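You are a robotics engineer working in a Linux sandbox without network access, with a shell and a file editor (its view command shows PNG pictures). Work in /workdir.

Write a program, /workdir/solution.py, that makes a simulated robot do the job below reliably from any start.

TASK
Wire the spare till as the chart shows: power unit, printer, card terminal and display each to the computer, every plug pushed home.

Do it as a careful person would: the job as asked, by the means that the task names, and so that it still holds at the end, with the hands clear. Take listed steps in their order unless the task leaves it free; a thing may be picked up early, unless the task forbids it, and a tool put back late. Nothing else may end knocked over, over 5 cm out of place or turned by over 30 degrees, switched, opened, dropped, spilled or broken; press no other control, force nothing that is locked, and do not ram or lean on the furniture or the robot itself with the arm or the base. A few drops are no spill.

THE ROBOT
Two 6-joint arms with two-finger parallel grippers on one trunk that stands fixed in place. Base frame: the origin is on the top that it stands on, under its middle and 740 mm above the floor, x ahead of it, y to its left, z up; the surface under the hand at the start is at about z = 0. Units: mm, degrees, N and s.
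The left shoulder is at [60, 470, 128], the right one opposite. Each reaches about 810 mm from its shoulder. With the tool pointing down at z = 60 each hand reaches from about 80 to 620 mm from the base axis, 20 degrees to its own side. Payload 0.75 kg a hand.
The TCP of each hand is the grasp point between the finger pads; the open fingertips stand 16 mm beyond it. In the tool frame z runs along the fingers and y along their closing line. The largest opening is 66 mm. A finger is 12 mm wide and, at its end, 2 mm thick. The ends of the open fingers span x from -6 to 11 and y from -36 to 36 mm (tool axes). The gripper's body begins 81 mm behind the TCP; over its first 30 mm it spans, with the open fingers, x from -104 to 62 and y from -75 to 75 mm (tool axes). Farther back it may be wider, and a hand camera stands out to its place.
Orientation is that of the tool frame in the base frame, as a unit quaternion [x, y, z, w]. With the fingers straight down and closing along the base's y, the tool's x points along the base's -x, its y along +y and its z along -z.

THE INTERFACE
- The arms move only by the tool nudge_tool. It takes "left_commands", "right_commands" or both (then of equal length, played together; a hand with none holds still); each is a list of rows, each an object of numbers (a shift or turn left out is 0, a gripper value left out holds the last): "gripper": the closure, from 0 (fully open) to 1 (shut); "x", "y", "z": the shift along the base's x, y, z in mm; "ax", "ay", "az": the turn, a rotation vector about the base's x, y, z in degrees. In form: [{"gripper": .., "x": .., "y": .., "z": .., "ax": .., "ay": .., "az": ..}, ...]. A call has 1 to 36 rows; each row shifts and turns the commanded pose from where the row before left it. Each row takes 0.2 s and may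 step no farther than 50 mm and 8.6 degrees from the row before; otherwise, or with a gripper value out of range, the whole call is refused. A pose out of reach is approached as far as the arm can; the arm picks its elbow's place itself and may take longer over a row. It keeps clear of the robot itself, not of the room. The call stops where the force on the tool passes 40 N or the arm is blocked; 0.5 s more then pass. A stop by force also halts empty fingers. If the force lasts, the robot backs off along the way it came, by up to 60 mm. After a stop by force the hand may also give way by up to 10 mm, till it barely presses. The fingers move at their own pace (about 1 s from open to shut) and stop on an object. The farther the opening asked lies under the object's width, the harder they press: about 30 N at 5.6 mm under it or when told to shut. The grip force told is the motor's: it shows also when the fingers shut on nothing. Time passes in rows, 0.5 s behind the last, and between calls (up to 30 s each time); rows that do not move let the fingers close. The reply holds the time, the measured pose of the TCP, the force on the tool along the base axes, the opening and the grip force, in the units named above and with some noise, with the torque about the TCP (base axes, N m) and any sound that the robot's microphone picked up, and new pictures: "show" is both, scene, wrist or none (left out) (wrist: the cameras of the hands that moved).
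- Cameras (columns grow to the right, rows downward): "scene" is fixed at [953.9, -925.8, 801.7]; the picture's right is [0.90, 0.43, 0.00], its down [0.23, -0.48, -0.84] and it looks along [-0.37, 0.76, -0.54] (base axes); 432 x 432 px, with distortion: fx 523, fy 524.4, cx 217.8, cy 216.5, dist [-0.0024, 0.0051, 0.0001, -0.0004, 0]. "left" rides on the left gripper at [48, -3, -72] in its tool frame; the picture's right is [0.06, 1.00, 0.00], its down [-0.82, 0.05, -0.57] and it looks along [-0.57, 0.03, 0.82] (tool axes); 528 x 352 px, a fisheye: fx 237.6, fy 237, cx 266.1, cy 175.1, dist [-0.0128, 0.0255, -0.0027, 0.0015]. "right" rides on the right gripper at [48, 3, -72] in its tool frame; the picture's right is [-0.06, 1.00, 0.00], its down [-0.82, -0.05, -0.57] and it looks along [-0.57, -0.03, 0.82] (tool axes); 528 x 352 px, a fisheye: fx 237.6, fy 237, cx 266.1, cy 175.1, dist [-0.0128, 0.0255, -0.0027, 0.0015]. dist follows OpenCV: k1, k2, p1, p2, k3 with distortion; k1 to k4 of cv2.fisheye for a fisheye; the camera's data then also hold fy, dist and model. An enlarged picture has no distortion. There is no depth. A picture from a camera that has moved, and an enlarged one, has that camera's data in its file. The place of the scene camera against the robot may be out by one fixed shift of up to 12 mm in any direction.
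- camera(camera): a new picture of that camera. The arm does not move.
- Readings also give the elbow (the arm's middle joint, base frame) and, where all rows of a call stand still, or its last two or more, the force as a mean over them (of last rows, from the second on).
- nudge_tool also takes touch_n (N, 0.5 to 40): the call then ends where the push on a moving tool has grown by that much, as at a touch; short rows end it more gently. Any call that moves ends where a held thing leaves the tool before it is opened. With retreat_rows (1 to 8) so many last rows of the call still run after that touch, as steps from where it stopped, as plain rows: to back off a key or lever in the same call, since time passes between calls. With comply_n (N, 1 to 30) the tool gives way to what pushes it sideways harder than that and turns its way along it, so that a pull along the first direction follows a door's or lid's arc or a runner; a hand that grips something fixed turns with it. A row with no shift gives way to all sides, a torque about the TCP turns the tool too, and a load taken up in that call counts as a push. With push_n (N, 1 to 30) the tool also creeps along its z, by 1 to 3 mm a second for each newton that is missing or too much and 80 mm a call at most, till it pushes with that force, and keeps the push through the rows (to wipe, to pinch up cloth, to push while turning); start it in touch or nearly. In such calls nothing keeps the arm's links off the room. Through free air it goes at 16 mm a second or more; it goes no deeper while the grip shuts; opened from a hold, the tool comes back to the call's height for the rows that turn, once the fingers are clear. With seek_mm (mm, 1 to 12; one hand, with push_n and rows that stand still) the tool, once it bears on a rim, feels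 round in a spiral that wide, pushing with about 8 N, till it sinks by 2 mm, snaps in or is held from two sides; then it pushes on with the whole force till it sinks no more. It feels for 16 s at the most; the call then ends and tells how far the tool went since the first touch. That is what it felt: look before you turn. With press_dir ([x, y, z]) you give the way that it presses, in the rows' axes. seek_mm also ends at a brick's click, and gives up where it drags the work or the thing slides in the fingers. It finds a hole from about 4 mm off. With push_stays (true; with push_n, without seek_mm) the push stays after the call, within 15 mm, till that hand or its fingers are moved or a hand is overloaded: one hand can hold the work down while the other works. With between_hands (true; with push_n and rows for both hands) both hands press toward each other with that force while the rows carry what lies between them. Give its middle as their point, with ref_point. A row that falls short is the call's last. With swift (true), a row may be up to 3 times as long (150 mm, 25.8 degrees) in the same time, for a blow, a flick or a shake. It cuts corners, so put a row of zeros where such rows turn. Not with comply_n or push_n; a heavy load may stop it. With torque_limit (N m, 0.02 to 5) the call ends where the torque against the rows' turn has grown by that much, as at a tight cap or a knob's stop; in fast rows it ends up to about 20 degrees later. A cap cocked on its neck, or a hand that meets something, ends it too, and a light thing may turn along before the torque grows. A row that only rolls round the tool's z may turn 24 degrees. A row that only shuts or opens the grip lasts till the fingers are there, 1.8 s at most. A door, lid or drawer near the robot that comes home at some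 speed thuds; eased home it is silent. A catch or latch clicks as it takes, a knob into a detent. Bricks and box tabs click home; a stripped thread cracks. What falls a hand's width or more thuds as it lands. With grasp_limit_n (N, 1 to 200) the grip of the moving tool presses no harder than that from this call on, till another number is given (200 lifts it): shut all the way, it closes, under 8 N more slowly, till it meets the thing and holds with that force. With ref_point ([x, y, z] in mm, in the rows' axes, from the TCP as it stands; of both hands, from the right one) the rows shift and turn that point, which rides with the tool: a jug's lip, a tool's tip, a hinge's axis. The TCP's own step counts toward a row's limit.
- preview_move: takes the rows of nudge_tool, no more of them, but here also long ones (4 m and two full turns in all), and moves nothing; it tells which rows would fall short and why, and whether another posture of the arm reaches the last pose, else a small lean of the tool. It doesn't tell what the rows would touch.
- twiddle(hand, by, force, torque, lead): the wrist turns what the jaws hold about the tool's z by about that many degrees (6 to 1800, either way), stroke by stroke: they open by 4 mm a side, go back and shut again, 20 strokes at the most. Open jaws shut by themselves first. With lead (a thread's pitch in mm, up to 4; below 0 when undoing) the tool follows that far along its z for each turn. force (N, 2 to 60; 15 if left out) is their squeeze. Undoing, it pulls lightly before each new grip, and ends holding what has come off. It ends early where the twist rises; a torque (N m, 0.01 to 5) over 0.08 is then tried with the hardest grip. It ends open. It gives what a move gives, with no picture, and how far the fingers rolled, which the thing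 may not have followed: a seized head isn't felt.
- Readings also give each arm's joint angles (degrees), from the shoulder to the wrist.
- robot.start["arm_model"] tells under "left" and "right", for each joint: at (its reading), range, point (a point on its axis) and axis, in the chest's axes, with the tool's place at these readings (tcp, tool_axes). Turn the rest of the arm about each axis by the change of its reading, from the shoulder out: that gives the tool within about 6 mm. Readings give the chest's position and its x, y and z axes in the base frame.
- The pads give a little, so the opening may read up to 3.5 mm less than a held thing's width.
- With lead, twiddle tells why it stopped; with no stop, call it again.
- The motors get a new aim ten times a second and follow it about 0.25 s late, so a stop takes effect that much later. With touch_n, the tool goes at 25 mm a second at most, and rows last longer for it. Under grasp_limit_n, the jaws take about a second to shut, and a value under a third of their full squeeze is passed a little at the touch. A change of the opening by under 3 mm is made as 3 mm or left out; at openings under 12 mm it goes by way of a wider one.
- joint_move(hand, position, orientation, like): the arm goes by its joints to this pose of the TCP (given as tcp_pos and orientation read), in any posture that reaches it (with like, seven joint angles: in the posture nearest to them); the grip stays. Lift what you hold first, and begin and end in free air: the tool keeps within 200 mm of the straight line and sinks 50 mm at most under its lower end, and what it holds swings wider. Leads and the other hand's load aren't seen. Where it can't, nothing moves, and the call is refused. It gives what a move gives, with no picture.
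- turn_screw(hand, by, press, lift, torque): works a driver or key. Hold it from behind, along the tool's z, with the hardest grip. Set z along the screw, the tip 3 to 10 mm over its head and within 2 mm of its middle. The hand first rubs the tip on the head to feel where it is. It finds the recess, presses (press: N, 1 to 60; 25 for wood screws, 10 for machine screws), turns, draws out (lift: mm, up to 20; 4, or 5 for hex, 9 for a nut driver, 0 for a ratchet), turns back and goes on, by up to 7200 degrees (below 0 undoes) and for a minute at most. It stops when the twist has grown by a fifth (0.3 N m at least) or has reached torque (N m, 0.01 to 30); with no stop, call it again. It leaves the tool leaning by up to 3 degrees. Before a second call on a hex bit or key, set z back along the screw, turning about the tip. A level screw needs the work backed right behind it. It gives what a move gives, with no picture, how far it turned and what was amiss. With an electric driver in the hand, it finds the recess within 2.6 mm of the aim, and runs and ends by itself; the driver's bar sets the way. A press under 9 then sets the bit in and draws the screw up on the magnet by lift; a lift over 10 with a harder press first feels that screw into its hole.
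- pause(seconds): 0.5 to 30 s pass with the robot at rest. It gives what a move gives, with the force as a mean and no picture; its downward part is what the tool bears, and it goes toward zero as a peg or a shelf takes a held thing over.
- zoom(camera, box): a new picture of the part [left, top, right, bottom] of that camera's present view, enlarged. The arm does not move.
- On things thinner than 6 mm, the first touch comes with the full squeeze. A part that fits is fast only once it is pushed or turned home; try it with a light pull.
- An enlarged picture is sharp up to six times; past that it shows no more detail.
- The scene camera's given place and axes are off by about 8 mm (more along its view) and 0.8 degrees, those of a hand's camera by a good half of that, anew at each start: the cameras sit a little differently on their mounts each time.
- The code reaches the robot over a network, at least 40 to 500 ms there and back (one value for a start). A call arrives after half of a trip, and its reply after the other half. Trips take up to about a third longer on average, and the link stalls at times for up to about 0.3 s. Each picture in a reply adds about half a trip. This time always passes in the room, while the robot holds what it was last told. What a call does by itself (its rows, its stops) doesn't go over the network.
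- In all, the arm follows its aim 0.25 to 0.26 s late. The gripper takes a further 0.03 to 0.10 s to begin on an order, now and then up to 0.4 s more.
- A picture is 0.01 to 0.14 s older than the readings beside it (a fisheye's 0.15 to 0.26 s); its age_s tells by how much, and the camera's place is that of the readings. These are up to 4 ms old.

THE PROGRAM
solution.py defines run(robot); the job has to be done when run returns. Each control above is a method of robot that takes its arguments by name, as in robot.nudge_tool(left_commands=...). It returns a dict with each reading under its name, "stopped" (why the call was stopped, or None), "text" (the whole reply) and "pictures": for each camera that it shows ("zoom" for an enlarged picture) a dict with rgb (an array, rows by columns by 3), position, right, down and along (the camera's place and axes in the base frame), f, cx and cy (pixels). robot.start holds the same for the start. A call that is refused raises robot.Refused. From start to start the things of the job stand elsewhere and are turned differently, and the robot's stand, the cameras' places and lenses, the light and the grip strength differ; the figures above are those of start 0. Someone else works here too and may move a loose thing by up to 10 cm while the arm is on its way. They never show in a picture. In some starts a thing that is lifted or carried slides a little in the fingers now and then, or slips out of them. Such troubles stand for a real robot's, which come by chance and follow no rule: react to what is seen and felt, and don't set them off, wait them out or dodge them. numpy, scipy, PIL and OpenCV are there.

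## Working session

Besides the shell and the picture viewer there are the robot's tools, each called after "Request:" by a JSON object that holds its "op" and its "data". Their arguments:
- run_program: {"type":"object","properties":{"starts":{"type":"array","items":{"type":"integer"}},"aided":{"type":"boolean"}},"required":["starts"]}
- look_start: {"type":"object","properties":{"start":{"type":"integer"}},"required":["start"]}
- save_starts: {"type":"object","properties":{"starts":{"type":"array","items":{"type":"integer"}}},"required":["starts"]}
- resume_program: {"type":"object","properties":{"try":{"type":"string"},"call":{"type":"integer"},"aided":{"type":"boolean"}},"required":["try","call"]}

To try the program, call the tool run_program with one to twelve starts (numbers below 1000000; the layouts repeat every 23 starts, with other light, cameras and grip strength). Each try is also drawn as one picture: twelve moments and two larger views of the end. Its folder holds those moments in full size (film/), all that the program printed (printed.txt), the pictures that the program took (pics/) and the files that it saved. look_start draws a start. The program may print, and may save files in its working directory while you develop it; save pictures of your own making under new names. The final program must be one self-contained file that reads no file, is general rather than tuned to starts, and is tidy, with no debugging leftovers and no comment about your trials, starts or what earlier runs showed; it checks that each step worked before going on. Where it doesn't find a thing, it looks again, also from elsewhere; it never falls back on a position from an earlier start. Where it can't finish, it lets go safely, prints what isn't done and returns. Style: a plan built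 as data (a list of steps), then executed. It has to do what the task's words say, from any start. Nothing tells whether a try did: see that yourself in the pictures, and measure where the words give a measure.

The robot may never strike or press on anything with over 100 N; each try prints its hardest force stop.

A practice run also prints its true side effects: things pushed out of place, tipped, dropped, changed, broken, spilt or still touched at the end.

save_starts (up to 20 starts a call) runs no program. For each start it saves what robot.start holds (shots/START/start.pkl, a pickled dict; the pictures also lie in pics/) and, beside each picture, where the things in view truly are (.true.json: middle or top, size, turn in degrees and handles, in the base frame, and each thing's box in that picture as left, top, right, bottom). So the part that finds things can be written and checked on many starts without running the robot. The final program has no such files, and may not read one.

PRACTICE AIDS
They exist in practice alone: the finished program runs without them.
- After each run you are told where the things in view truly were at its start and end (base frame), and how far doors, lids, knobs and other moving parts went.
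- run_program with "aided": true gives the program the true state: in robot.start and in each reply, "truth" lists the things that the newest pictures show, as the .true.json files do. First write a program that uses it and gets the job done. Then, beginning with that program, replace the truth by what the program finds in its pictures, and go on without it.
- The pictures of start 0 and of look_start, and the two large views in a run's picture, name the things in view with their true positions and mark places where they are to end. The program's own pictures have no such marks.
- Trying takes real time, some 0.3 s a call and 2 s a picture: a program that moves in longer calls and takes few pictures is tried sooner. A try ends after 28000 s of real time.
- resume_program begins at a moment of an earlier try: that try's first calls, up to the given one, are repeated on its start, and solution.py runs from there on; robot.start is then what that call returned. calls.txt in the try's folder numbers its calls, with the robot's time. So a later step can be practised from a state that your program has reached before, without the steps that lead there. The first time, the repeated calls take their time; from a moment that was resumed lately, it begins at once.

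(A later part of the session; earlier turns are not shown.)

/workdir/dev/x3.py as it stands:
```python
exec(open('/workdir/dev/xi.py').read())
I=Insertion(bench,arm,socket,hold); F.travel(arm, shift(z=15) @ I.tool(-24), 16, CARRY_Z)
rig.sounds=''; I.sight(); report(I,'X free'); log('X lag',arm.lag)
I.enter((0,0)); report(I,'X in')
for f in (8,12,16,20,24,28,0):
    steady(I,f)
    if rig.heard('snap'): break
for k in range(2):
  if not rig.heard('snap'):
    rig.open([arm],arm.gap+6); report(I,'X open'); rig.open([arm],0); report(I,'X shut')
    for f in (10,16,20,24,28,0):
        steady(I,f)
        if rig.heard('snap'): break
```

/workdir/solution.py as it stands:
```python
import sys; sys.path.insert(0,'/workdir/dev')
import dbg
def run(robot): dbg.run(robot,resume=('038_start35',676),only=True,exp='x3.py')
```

```bash
cd /workdir/dev; cat src/a_base.py; cat dbg.py hooks.py; grep -n DBG src/*.py
```

```text
"""Wires the spare till: each coloured lead joins the computer to the device labelled in its colour.

Lengths are in mm and angles in degrees. Poses are 4 x 4 frames. A plug's x points to its tip, a
socket's x into its device, and the z of both is up.
"""
from collections import namedtuple
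from contextlib import suppress
from itertools import combinations, cycle, permutations, product

import cv2
import numpy as np
from scipy.ndimage import gaussian_filter, map_coordinates
from scipy.sparse.csgraph import dijkstra
from scipy.spatial import cKDTree
from scipy.spatial.transform import Rotation

# ------------------------------------------------------------------------------ the things of the job

DEVICES = {"red": "power unit", "blue": "printer", "yellow": "card terminal", "green": "display"}
COLOURS = tuple(DEVICES)
HUES = {"red": (0, 27), "blue": (222, 36), "yellow": (52, 24), "green": (125, 44)}

BODY = {colour: np.array([15, 10.5 if colour == "green" else 8, 6.0]) for colour in COLOURS}
TIP = {"red": (9.6, 2.72, 2.72), "blue": (9, 6, 2.25), "yellow": (13, 5.87, 4), "green": (9, 7, 2.25)}
ROUNDING, RELIEF, CHAMFER, LYING_Z = 1.85, 10.0, 1.65, 6.0
RIM = {"red": (3.7, 3.7), "blue": (7.1, 3.15), "yellow": (6.95, 4.95), "green": (8.1, 3.15)}
LABEL, LABEL_UP, SOCKET_Z, SOCKET_PITCH = (20.1, 6.3), 19.7, 36.0, 52.0
CORD_Z, LEAD_WIDTH = 2.0, 50.0  # a slack lead lies in a U, with its plugs side by side
BEND_BACK, HALF_LEAD = 228.0, 243.0  # from the plugs to the U's bend, straight and along the cord
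TABLE_FRONT, TABLE_HALF, ROW_HALF = 245.0, 700.0, 375.0  # from the middle of the computer's face
TAG_Z, TAG_PITCH, CHART_HALF, CHART_TOP = 309.0, 94.0, 215.0, 420.0

# Boxes of a housing: from and to behind its face, half width, height.
HOUSINGS = {
    "computer": [(0, 140, 110, 72)],
    "power unit": [(0, 110, 30, 70)],
    "printer": [(0, 140, 55, 96), (33, 108, 48, 108), (98, 112, 40, 135)],
    "card terminal": [(0, 150, 40, 72)],
    "display": [(0, 75, 50, 70), (46, 74, 67, 138)],
}


class Trouble(Exception):
    """A step did not work."""


# ------------------------------------------------------------------------------------------ geometry

X, Y, Z = range(3)
CORNERS = np.array(list(product((-1.0, 1.0), repeat=3)))


def shift(x=0.0, y=0.0, z=0.0):
    place = np.stack(np.broadcast_arrays(x, y, z), -1)
    T = np.tile(np.eye(4), place.shape[:-1] + (1, 1))
    T[..., :3, 3] = place
    return T


def turn(axis, angle):
    T = np.tile(np.eye(4), np.shape(angle) + (1, 1))
    i, j = (axis + 1) % 3, (axis + 2) % 3
    T[..., i, i] = T[..., j, j] = np.cos(np.radians(angle))
    T[..., j, i] = np.sin(np.radians(angle))
    T[..., i, j] = -T[..., j, i]
    return T


def flat(x, y, z, yaw):
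    return shift(x, y, z) @ turn(Z, yaw)


def frame(rotation, place):
    T = shift(*place)
    T[:3, :3] = rotation.as_matrix()
    return T


def twist(x):
    return frame(Rotation.from_rotvec(np.radians(x[3:6])), x[:3])


def untwist(T):
    return np.r_[T[:3, 3], Rotation.from_matrix(T[:3, :3]).as_rotvec(degrees=True)]


def apply(T, points):
    points = np.asarray(points, float)
    if T.ndim == 2:
        return points @ T[:3, :3].T + T[:3, 3]
    return points @ np.swapaxes(T[..., :3, :3], -1, -2) + T[..., None, :3, 3]


def step_between(A, B):
    """Shift and rotation vector, in the base's axes, that lead from pose A to pose B."""
    return np.r_[B[:3, 3] - A[:3, 3], untwist(B @ inverse(A))[3:]]


def bearing(v):
    return np.degrees(np.arctan2(v[..., 1], v[..., 0]))


def yaw_of(T):
    return bearing(T[..., 0])


def wrap(angle):
    return (angle + 180) % 360 - 180


def length(v):
    return np.linalg.norm(v, axis=-1)


def unit(v):
    return np.asarray(v, float) / np.maximum(length(v), 1e-12)[..., None]


inverse = np.linalg.inv


def solve(residuals, x, spread, scale=1.0, rounds=2):
    """Robust Gauss-Newton fit of values that are expected within their spread of zero."""
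    x, spread = np.array(x, float), np.asarray(spread, float)
    for _ in range(rounds):
        r = residuals(x) / scale
        J = np.stack([(residuals(x + d) / scale - r) * 1e3 for d in np.eye(len(x)) * 1e-3], 1)
        step = np.zeros(len(x))
        for _ in range(4):
            w = 1 / (1 + ((r + J @ step) / 2) ** 2)
            step = -np.linalg.solve(J.T @ (J * w[:, None]) + np.diag(spread ** -2), J.T @ (w * r) + x / spread ** 2)
        x += step
    return x


# ---------------------------------------------------------------------------------------- kinematics

SIDES = {"left": 1, "right": -1}
UPPER_ARM, FOREARM, HAND, KINK = 305.9, 300.0, 199.7, 11.24
JOINT_LOW, JOINT_HIGH = np.array([-175, -104, 2, -175, -105, -175]), np.array([175, 70, 178, 175, 126, 175])
JOINT_SIGNS = {"left": np.array([-1, 1, 1, -1, 1, -1]), "right": np.ones(6)}
FULL_REACH = 602.5


def shoulder(side):
    return np.array([60.0, 470.0 * SIDES[side], 128.0])


def stretch(side, poses):
    return length(poses[..., :2, 3] - shoulder(side)[:2])


def links(side, joints):
    """Frames of the upper arm, the forearm and the tool."""
    q = np.moveaxis(np.asarray(joints, float), -1, 0)
    upper = shift(*shoulder(side)) @ turn(Z, q[0]) @ turn(Y, q[1] + KINK)
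    fore = upper @ shift(z=UPPER_ARM) @ turn(Y, q[2] - KINK)
    return upper, fore, fore @ shift(z=FOREARM) @ turn(Z, q[3]) @ turn(Y, q[4]) @ turn(Z, q[5]) @ shift(z=HAND)


def tool_at(side, joints):
    return links(side, joints)[2]


def wrist_of(side, tool):
    return tool[..., :3, 3] - HAND * tool[..., :3, 2] - shoulder(side)


def joints_for(side, tool):
    """Joint angles for a pose of the tool. Out of reach, the arm stretches towards it."""
    wrist = wrist_of(side, tool)
    span = np.clip(length(wrist), 50, FULL_REACH)
    bend = np.arccos((span ** 2 - UPPER_ARM ** 2 - FOREARM ** 2) / (2 * UPPER_ARM * FOREARM))
    pitch = np.arctan2(length(wrist[..., :2]), wrist[..., 2]) - np.arctan2(
        FOREARM * np.sin(bend), UPPER_ARM + FOREARM * np.cos(bend))
    waist, pitch, bend = np.degrees([np.arctan2(wrist[..., 1], wrist[..., 0]), pitch, bend])
    M = turn(Y, -pitch - bend) @ turn(Z, -waist) @ tool
    hand = np.degrees([np.arctan2(M[..., 1, 2], M[..., 0, 2]), np.arccos(np.clip(M[..., 2, 2], -1, 1)),
                       np.arctan2(M[..., 2, 1], -M[..., 2, 0])])
    return np.stack([waist, pitch - KINK, bend + KINK, *hand], -1)


def jacobian(side, joints, carried=np.eye(4)):
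    """Step of a frame that rides on the tool, for one degree of each joint."""
    here = tool_at(side, joints) @ carried
    return np.stack([100 * step_between(here, T) for T in tool_at(side, joints + np.eye(6) / 100) @ carried], 1)


def pointing_down(heading, lean=0.0):
    """The tool with its camera behind the heading; with a lean, the wrist is ahead of the fingers."""
    return turn(Z, heading) @ turn(Y, 180 + np.asarray(lean))


def lattice(xs, ys, zs):
    return np.array(list(product(xs, ys, zs)), float)


def finger_rings(gap):
    """Corners of cross-sections of both fingers, from the tips up."""
    return np.array([[lattice((-1.5 - 0.364 * up, 8.4 + 0.196 * up + 0.2 * max(up - 35, 0)),
                              (s * (gap / 2 + 0.075 * up), s * (gap / 2 + min(1.7 + 0.447 * up, 26))), [16 - up])
                      for up in (0, 8, 16, 26, 36, 46, 56, 66, 73)] for s in (-1, 1)])


GRIPPER_HULL = np.concatenate([
    lattice((-19, 19), np.linspace(-76, 76, 7), [-72]), lattice((-35, 35), (-25, 0, 25), (-72, -97)),
    lattice((46, 68), (-13, 13), (-71, -93)), lattice((-60, -79, -98), (-23, 0, 23), [-96]),
    lattice([-109], (-23, 23), [-117]), lattice((-35, 35), (-35, 35), (-150, -200))])
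LINK_HULL = lattice((-30, 30), (-68, -23, 23, 68), np.linspace(30, 330, 11))


def clearance(boxes, points):
    """Least distance of the points from upright boxes, each a frame and its half sizes."""
    least = np.full(points.shape[:-2], np.inf)
    for T, half in boxes:
        beyond = np.abs((points - T[:3, 3]) @ T[:3, :3]) - half
        distance = length(np.maximum(beyond, 0)) + np.minimum(beyond.max(-1), 0)
        least = np.minimum(least, distance.min(-1))
    return least


def base_clearance(side, tool):
    """Room that the gripper has left at its own arm's base, by which of its sides faces it."""
    outward = (tool[..., :3, 3] - shoulder(side)) * [1, 1, 0]
    x, y = (np.sum(unit(outward) * tool[..., :3, axis], -1) for axis in (X, Y))
    return length(outward) - 134 - 28 * np.maximum(x, 0) - 42 * np.abs(y) + np.maximum(tool[..., 2, 3] - 80, 0)


def arm_clearance(boxes, side, joints, gap):
    """Room between an arm and the boxes. The links and the table get some more than the gripper."""
    upper, fore, tool = links(side, joints)
    body = apply(tool, GRIPPER_HULL)
    hand = np.concatenate([body, apply(tool, finger_rings(gap).reshape(-1, 3))], -2)
    arm = np.concatenate([apply(upper, LINK_HULL), apply(fore, LINK_HULL)], -2)
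    return np.min([clearance(boxes, hand), clearance(boxes, arm) - 4, body[..., 2].min(-1) - 15,
                   base_clearance(side, tool)], 0)


"""dev wrapper: logging, checkpoints"""
import sys,os,pickle,zlib,time,traceback,glob,json,numpy as np,cv2
import main as M
np.set_printoptions(precision=1,suppress=True,linewidth=200)
class Proxy:
    def __init__(s,robot,n=0): s._r=robot; s.start=robot.start; s.Refused=robot.Refused; s.n=n; s.last=robot.start; s.truth=None
    def __getattr__(s,name):
        f=getattr(s._r,name)
        def g(**k):
            try: r=f(**k)
            except s.Refused as e: log('REFUSED',name,str(e)[:200]); raise
            s.n+=1
            if s.n>1800: raise SystemError('cap')
            if 'clock' in r: s.last=r
            if r.get('truth') and r.get('pictures'): s.truth=r['truth']
            if r.get('stopped') or r.get('heard'): log('  !',r.get('stopped') or '',r.get('heard',''))
            return r
        return g
P=None; F=None; OUT=None; LAG=[]; STEP=0
def fmt(a):
    if isinstance(a,np.ndarray) and a.shape==(4,4): return str(np.r_[a[:3,3],M.Rotation.from_matrix(a[:3,:3]).as_euler('xyz',degrees=True)])
    if isinstance(a,M.Arm): return a.side
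    if isinstance(a,(float,np.floating)): return '%.2f'%a
    if isinstance(a,(list,tuple)): return '('+' '.join(map(fmt,a))+')'
    return str(a)
def log(*a):
    OUT.write('%d t%.0f '%(P.n,P.last.get('clock',0))+' '.join(' '.join(map(fmt,a)).split())+'\n'); OUT.flush()
M.DBG=log; M.print=lambda *a:log('PRINT',*a)
def hook(obj,name,before=None,after=None):
    f=getattr(obj,name)
    def g(*a,**k):
        if before: before(*a,**k)
        r=f(*a,**k)
        if after: after(r,*a,**k)
        return r
    g.__name__=name; setattr(obj,name,g)
def saveview(v,name):
    cv2.imwrite(f'w{P.n:04d}_{name}.jpg',np.clip(v.img,0,255).astype(np.uint8)[...,::-1],[cv2.IMWRITE_JPEG_QUALITY,94,cv2.IMWRITE_JPEG_SAMPLING_FACTOR,cv2.IMWRITE_JPEG_SAMPLING_FACTOR_444])
    VIEWS[P.n]=dict(name=name,focal=v.focal,centre=v.centre,pose=v.pose,jpg=open(f'w{P.n:04d}_{name}.jpg','rb').read(),hidden=cv2.imencode('.png',v.hidden)[1]); os.remove(f'w{P.n:04d}_{name}.jpg')
VIEWS={}; CK={}
def checkpoint(what,*args):
    if "haul" in vars(F): return
    r=F.rig.robot; F.rig.robot=None
    CK[P.n]=zlib.compress(pickle.dumps((F,STEP,what,args)),1); F.rig.robot=r; log('CK',what)
def blank(p): return {**p,'rgb':np.zeros_like(p['rgb'])}
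def truth(c):
    return [np.r_[t['centre'],M.wrap(t['yaw']+90),t.get('tilt',0)] for t in (P.truth or []) if t['name']==c+' plug']
def holdfmt(h):
    p=M.apply(h,M.PAD[:3,3]); return np.r_[p,np.degrees(np.arctan2(-h[0,2],-h[2,2])),np.degrees(h[1,2]),np.degrees(h[1,0])]
def note(kind):
    def after(r,view,*a,**k):
        if P.n in VIEWS: VIEWS[P.n].setdefault('fits',[]).append((kind,a,r))
    return after
hook(M.Rig,'hand_view',after=lambda v,rig,arm,box:(saveview(v,arm.side),VIEWS[P.n].update(tool=arm.pose,gap=arm.gap)))
hook(M.Rig,'scene_view',after=lambda v,*a:saveview(v,'scene'))
hook(M.Rig,'follow',before=lambda rig,c,*a:LAG.append({arm.side:[arm.reading] for arm in c}),after=lambda r,rig,c,*a:[LAG[-1][arm.side].extend([arm.reading,arm.aim,np.array(c[arm])[-2:]-arm.offsets,arm.lag.copy(),P.n]) for arm in c])
hook(M,'refine_plug',after=note('plug')); hook(M,'fit_socket',after=note('socket'))
exec(open('/workdir/dev/hooks.py').read())
def run(robot,resume=None,steps=None,only=False,exp=None):
    global P,F,OUT,STEP
    OUT=open('log.txt','w'); P=Proxy(robot); t0=time.time(); c0=time.process_time(); first=0
    try:
        if resume:
            d,n=resume; F,STEP,what,args=pickle.loads(zlib.decompress(pickle.load(open(glob.glob(f'/workdir/runs/{d}/ck.pkl')[0],'rb'))[n])); P.n=n; F.rig.robot=P; first=STEP
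            globals()['ARGS']=args
            if what!='step' and not exp:
                try: getattr(F,what)(*args); first+=1
                except M.Trouble as t: log('PRINT trouble',t); F.let_go()
        else:
            F=M.Fitter(P); F.rig.scene=blank(F.rig.scene)
            for arm in F.rig.arms: arm.lens=blank(arm.lens)
        for STEP in range(first,0 if only else steps or 22):
            plan=M.SURVEY+M.wiring_plan(F.snags,STEP>3 and F.bench.cramped)
            if STEP>=len(plan): break
            log('== STEP',STEP,plan[STEP][0]); checkpoint('step')
            if not F.attempt(*plan[STEP]): log('PRINT Not done')
        if exp: exec(open('/workdir/dev/'+exp).read(),{**vars(M),'F':F,'log':log,'truth':truth,'P':P})
        if not only: F.park(*F.rig.arms); F.bench.table_view()
    except Exception: log(traceback.format_exc())
    log('END real %.0f cpu %.0f filled %d'%(time.time()-t0,time.process_time()-c0,len(F.bench.filled)))
    pickle.dump(CK,open('ck.pkl','wb')); pickle.dump(LAG,open('lag.pkl','wb')); N=list(VIEWS)
    for i in range(4): pickle.dump({n:VIEWS[n] for n in N[i::4]},open(f'views{i}.pkl','wb'))
xyy=lambda p:np.r_[p[:2,3],M.yaw_of(p)%360].round()
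hook(M,'refine_plug',after=lambda r,*a:log('  plugfit',r))
hook(M,'fit_socket',after=lambda r,*a:log('  socketfit',r))
hook(M,'fit_mount',after=lambda r,m,s:log('  mount',M.untwist(M.inverse(m)@r)))
hook(M.Bench,'calibrate',after=lambda r,b:log('  cal',len(b.sightings),b.errors[:18],np.r_[b.row[:2,3],M.yaw_of(b.row)],np.array([y for s,y in b.along.items() if s.device!='computer'])))
hook(M.Bench,'note_leads',after=lambda r,b,v,c,s:log('  survey',c,[xyy(p) for p in b.plugs],[len(x) for x in b.cords.values()]))
hook(M.Fitter,'find_chart',after=lambda r,f,*a:log('  chart',f.bench.chart))
hook(M.Fitter,'find_lead',after=lambda r,f,c,*a:checkpoint('step'))
hook(M.Fitter,'look_at',before=lambda f,t,*a:log('LOOK',t))
hook(M.Fitter,'pick',before=lambda f,arm,c,p,g:log('PICK',arm,c,xyy(p),np.array(g)))
hook(M.Fitter,'haul',before=lambda f,c,h:log('HAUL',h.pinch.arm,c,h.cost,h.pinch.cost,h.pinch.spot[:2],np.array(h.pinch[3:6]),'to','TUG' if h.lay is None else xyy(h.lay),h.final))
hook(M,'see_hold',after=lambda r,rig,arm,c,*a:log('  hold',holdfmt(r),'gap',arm.gap,truth(c)))
hook(M.Fitter,'put_down',before=lambda f,arm,t:log('PUT',arm,t))
hook(M.Fitter,'plug_in',before=lambda f,arm,s,h:(log('PLUG',arm,s),checkpoint('plug_in',arm,s,h)))
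hook(M.Insertion,'withdraw',after=lambda r,i:log('withdraw',r,i.place))
src/f_job.py:61:            DBG("near", self.place)
src/f_job.py:71:            DBG("enter", force, self.place)
src/f_job.py:87:            DBG("push", force, untwist(inverse(self.pose) @ arm.pose @ self.tip), (self.drag - arm.force) @ self.pose[:3, :3], rig.sounds)
src/f_job.py:333:        DBG("snags", self.snags)
src/f_job.py:424:        DBG("cord", shifts[best], match[best])
src/f_job.py:441:            DBG("pinched", arm.gap, (arm.pose - on_table)[:3, 3], arm.force)
src/f_job.py:545:            DBG("flattened", arm.gap, arm.squeeze, arm.pose)
```

```bash
cd /workdir/dev; cp -r src src_v5; cat > final.sh <<'E'
#!/bin/bash
cd /workdir/dev; cat src/*.py | grep -v '^\s*DBG(' > /workdir/solution.py; cd /workdir; python -c "import solution" && python -m pyflakes solution.py 2>/dev/null; grep -c DBG solution.py; wc -l solution.py
E
chmod +x final.sh; ./final.sh
```

```text
0
2132 solution.py
```

Request:
{"op": "run_program", "data": {"starts": [200,201]}}

```text
start 200: the program ran to its end; ended at 3071 s after 1653 calls; force stops 0; side effects: spare green lead a on the floor; spare green lead b on the floor; picture: runs/041_start200/film.png
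truly, at the start (base frame, mm): red lead middle [466.0, 161.0, 3.0]; red plug middle [474.0, 25.0, 6.0], turned 157.0 degrees; red plug middle [430.0, 44.0, 6.0], turned 157.0 degrees; blue lead middle [536.0, 303.0, 3.0]; blue plug middle [547.0, 171.0, 6.0], turned 174.0 degrees; blue plug middle [499.0, 176.0, 6.0], turned 174.0 degrees; yellow lead middle [436.0, -219.0, 3.0]; yellow plug middle [459.0, -87.0, 6.0], turned 0.0 degrees; yellow plug middle [411.0, -88.0, 6.0], turned 0.0 degrees; green lead middle [538.0, -179.0, 3.0]; green plug middle [562.0, -49.0, 6.0], turned 0.0 degrees; green plug middle [514.0, -49.0, 6.0], turned 0.0 degrees; wiring chart middle [139.0, 6.0, 210.0], turned 92.0 degrees
truly, at the end (base frame, mm): red lead middle [505.0, -183.0, 17.0]; red plug middle [390.0, -310.0, 36.0], turned 90.0 degrees; red plug middle [390.0, -78.0, 36.0], turned 90.0 degrees; blue lead middle [514.0, -110.0, 17.0]; blue plug middle [391.0, -195.0, 36.0], turned 90.0 degrees; blue plug middle [391.0, -26.0, 36.0], turned 90.0 degrees; yellow lead middle [516.0, 101.0, 16.0]; yellow plug middle [389.0, 180.0, 35.0], turned 90.0 degrees; yellow plug middle [389.0, 26.0, 36.0], turned 90.0 degrees; green plug middle [746.0, 40.0, -734.0], turned 158.0 degrees
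Setback in trying to clear the green lead away: the lead is out of sight or out of reach
Setback in trying to clear the green lead away: the lead is out of sight or out of reach
Setback in trying to clear the green lead away: the lead is out of sight or out of reach
Setback in trying to clear the green lead away: the lead is out of sight or out of reach
Not done: clear the green lead away
Setback in trying to lay the green lead before its sockets: the lead is out of sight or out of reach
Setback in trying to lay the green lead before its sockets: the lead is out of sight or out of reach
Setback in trying to lay the green lead before its sockets: the lead is out of sight or out of reach
Setback in trying to lay the green lead before its sockets: the lead is out of sight or out of reach
Not done: lay the green lead before its sockets
Setback in trying to connect the display: the lead is out of sight or out of reach
Setback in trying to connect the display: the lead is out of sight or out of reach
Setback in trying to connect the display: the lead is out of sight or out of reach
Setback in trying to connect the display: the lead is out of sight or out of reach
Setback in trying to connect the display: the lead is out of sight or out of reach
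Not done: connect the display
Setback in trying to finish connecting the display: the lead is out of sight or out of reach
Setback in trying to finish connecting the display: the lead is out of sight or out of reach
Setback in trying to finish connecting the display: the lead is out of sight or out of reach
Not done: finish connecting the display
Not done: the display is not connected

start 201: the program ran to its end; ended at 1635 s after 943 calls; force stops 0; side effects: none; picture: runs/041_start201/film.png
truly, at the start (base frame, mm): red lead middle [474.0, 147.0, 3.0]; red plug middle [533.0, 29.0, 6.0], turned -164.0 degrees; red plug middle [487.0, 16.0, 6.0], turned -164.0 degrees; blue lead middle [671.0, 183.0, -1.0]; blue plug middle [629.0, 58.0, 6.0], turned 151.0 degrees; blue plug middle [587.0, 81.0, 6.0], turned 151.0 degrees; yellow lead middle [519.0, -315.0, 4.0]; yellow plug middle [526.0, -181.0, 6.0], turned 3.0 degrees; yellow plug middle [477.0, -188.0, 6.0], turned 10.0 degrees; green lead middle [532.0, -260.0, 3.0]; green plug middle [622.0, -165.0, 6.0], turned -34.0 degrees; green plug middle [583.0, -137.0, 6.0], turned -33.0 degrees; wiring chart middle [184.0, 61.0, 210.0], turned 75.0 degrees
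truly, at the end (base frame, mm): red lead middle [557.0, -245.0, 18.0]; red plug middle [440.0, -360.0, 36.0], turned 90.0 degrees; red plug middle [440.0, -128.0, 36.0], turned 90.0 degrees; blue lead middle [565.0, -161.0, 16.0]; blue plug middle [441.0, -245.0, 36.0], turned 90.0 degrees; blue plug middle [442.0, -76.0, 36.0], turned 89.0 degrees; yellow lead middle [565.0, 56.0, 16.0]; yellow plug middle [439.0, 130.0, 36.0], turned 90.0 degrees; yellow plug middle [439.0, -24.0, 36.0], turned 90.0 degrees; green lead middle [559.0, 140.0, 17.0]; green plug middle [441.0, 250.0, 36.0], turned 90.0 degrees; green plug middle [441.0, 28.0, 36.0], turned 90.0 degrees
```

View /workdir/runs/041_start200/film.png

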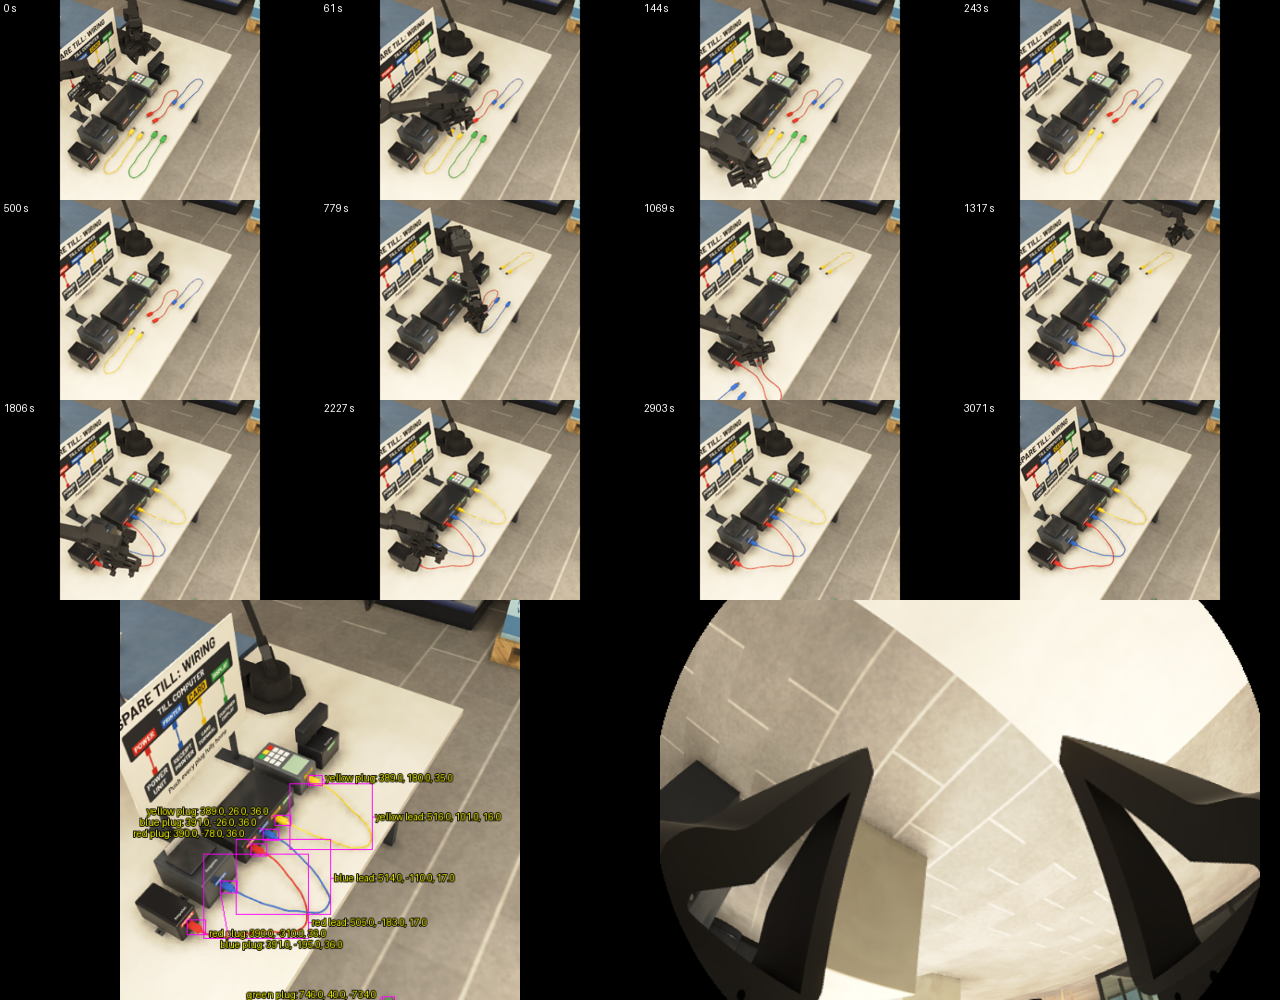

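```bash
cd /workdir/runs/041_start200; ls; ls pics | wc -l; ls pics | head -20; head -c 1500 calls.txt; grep -n -i 'thud\|heard' calls.txt | head
```

```text
calls.txt
film
film.png
pics
printed.txt
solution.py
1264
000_left.json
000_left.png
000_right.json
000_right.png
000_scene.json
000_scene.png
005_zoom.json
005_zoom.png
006_zoom.json
006_zoom.png
007_zoom.json
007_zoom.png
008_zoom.json
008_zoom.png
009_zoom.json
009_zoom.png
010_zoom.json
010_zoom.png
011_zoom.json
011_zoom.png
1 0.8 s joint_move
2 1.8 s joint_move
3 5.9 s nudge_tool
4 6.2 s zoom
5 6.5 s zoom
6 7.0 s zoom
7 7.3 s zoom
8 7.6 s zoom
9 7.9 s zoom
10 8.2 s zoom
11 8.5 s zoom
12 8.8 s zoom
13 9.1 s zoom
14 9.4 s zoom
15 9.8 s zoom
16 10.1 s zoom
17 10.4 s zoom
18 20.1 s nudge_tool
19 21.2 s nudge_tool
20 22.3 s nudge_tool
21 22.7 s zoom
22 25.8 s nudge_tool
23 27.0 s nudge_tool
24 27.2 s zoom
25 31.4 s nudge_tool
26 32.5 s nudge_tool
27 32.8 s zoom
28 34.4 s nudge_tool
29 34.6 s zoom
30 36.0 s nudge_tool
31 36.2 s zoom
32 37.6 s nudge_tool
33 37.9 s zoom
34 38.3 s zoom
35 46.5 s nudge_tool
36 47.4 s joint_move
37 55.5 s nudge_tool
38 56.7 s nudge_tool
39 56.9 s zoom
40 59.9 s nudge_tool
41 61.0 s nudge_tool
42 61.2 s zoom
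43 65.4 s nudge_tool
44 66.5 s nudge_tool
45 66.7 s zoom
46 68.3 s nudge_tool
47 68.5 s zoom
48 70.0 s nudge_tool
49 70.2 s zoom
50 71.6 s nudge_tool
51 71.9 s zoom
52 72.3 s zoom
53 80.2 s nudge_tool
54 81.1 s joint_move
55 81.4 s zoom
56 81.7 s zoom
57 82.0 s zoom
58 82.3 s zoom
59 82.7 s zoom
60 83.9 s nudge_tool
61 87.6 s nudge_tool
62 94.1 s nudge_tool
63 96.5 s nudge_tool
64 98.2 s nudge_tool
65 100.1 s nudge_tool
66 101.6 s nudge_tool
67 103.7 s nudge_tool
68 105.2 s nudge_tool
69 107.4 s nudge_tool
70 108.3 s nudge_tool
71 114.8 s nudge_tool
72 118.5 s nudge_tool
73 118.8 s zoom
74 119.2 s zoom
75 119.4 s zoom
76 119.7 s zoom
77 120.0 s zoom
78 120.6 s zoom
79 121.0 s zoom
80 121.2 s zoom
81 121.6 s zoom
82 121.9 s zoom
83 122.2 s zoom
84 122.5 s zoom
85 122.8 s
```

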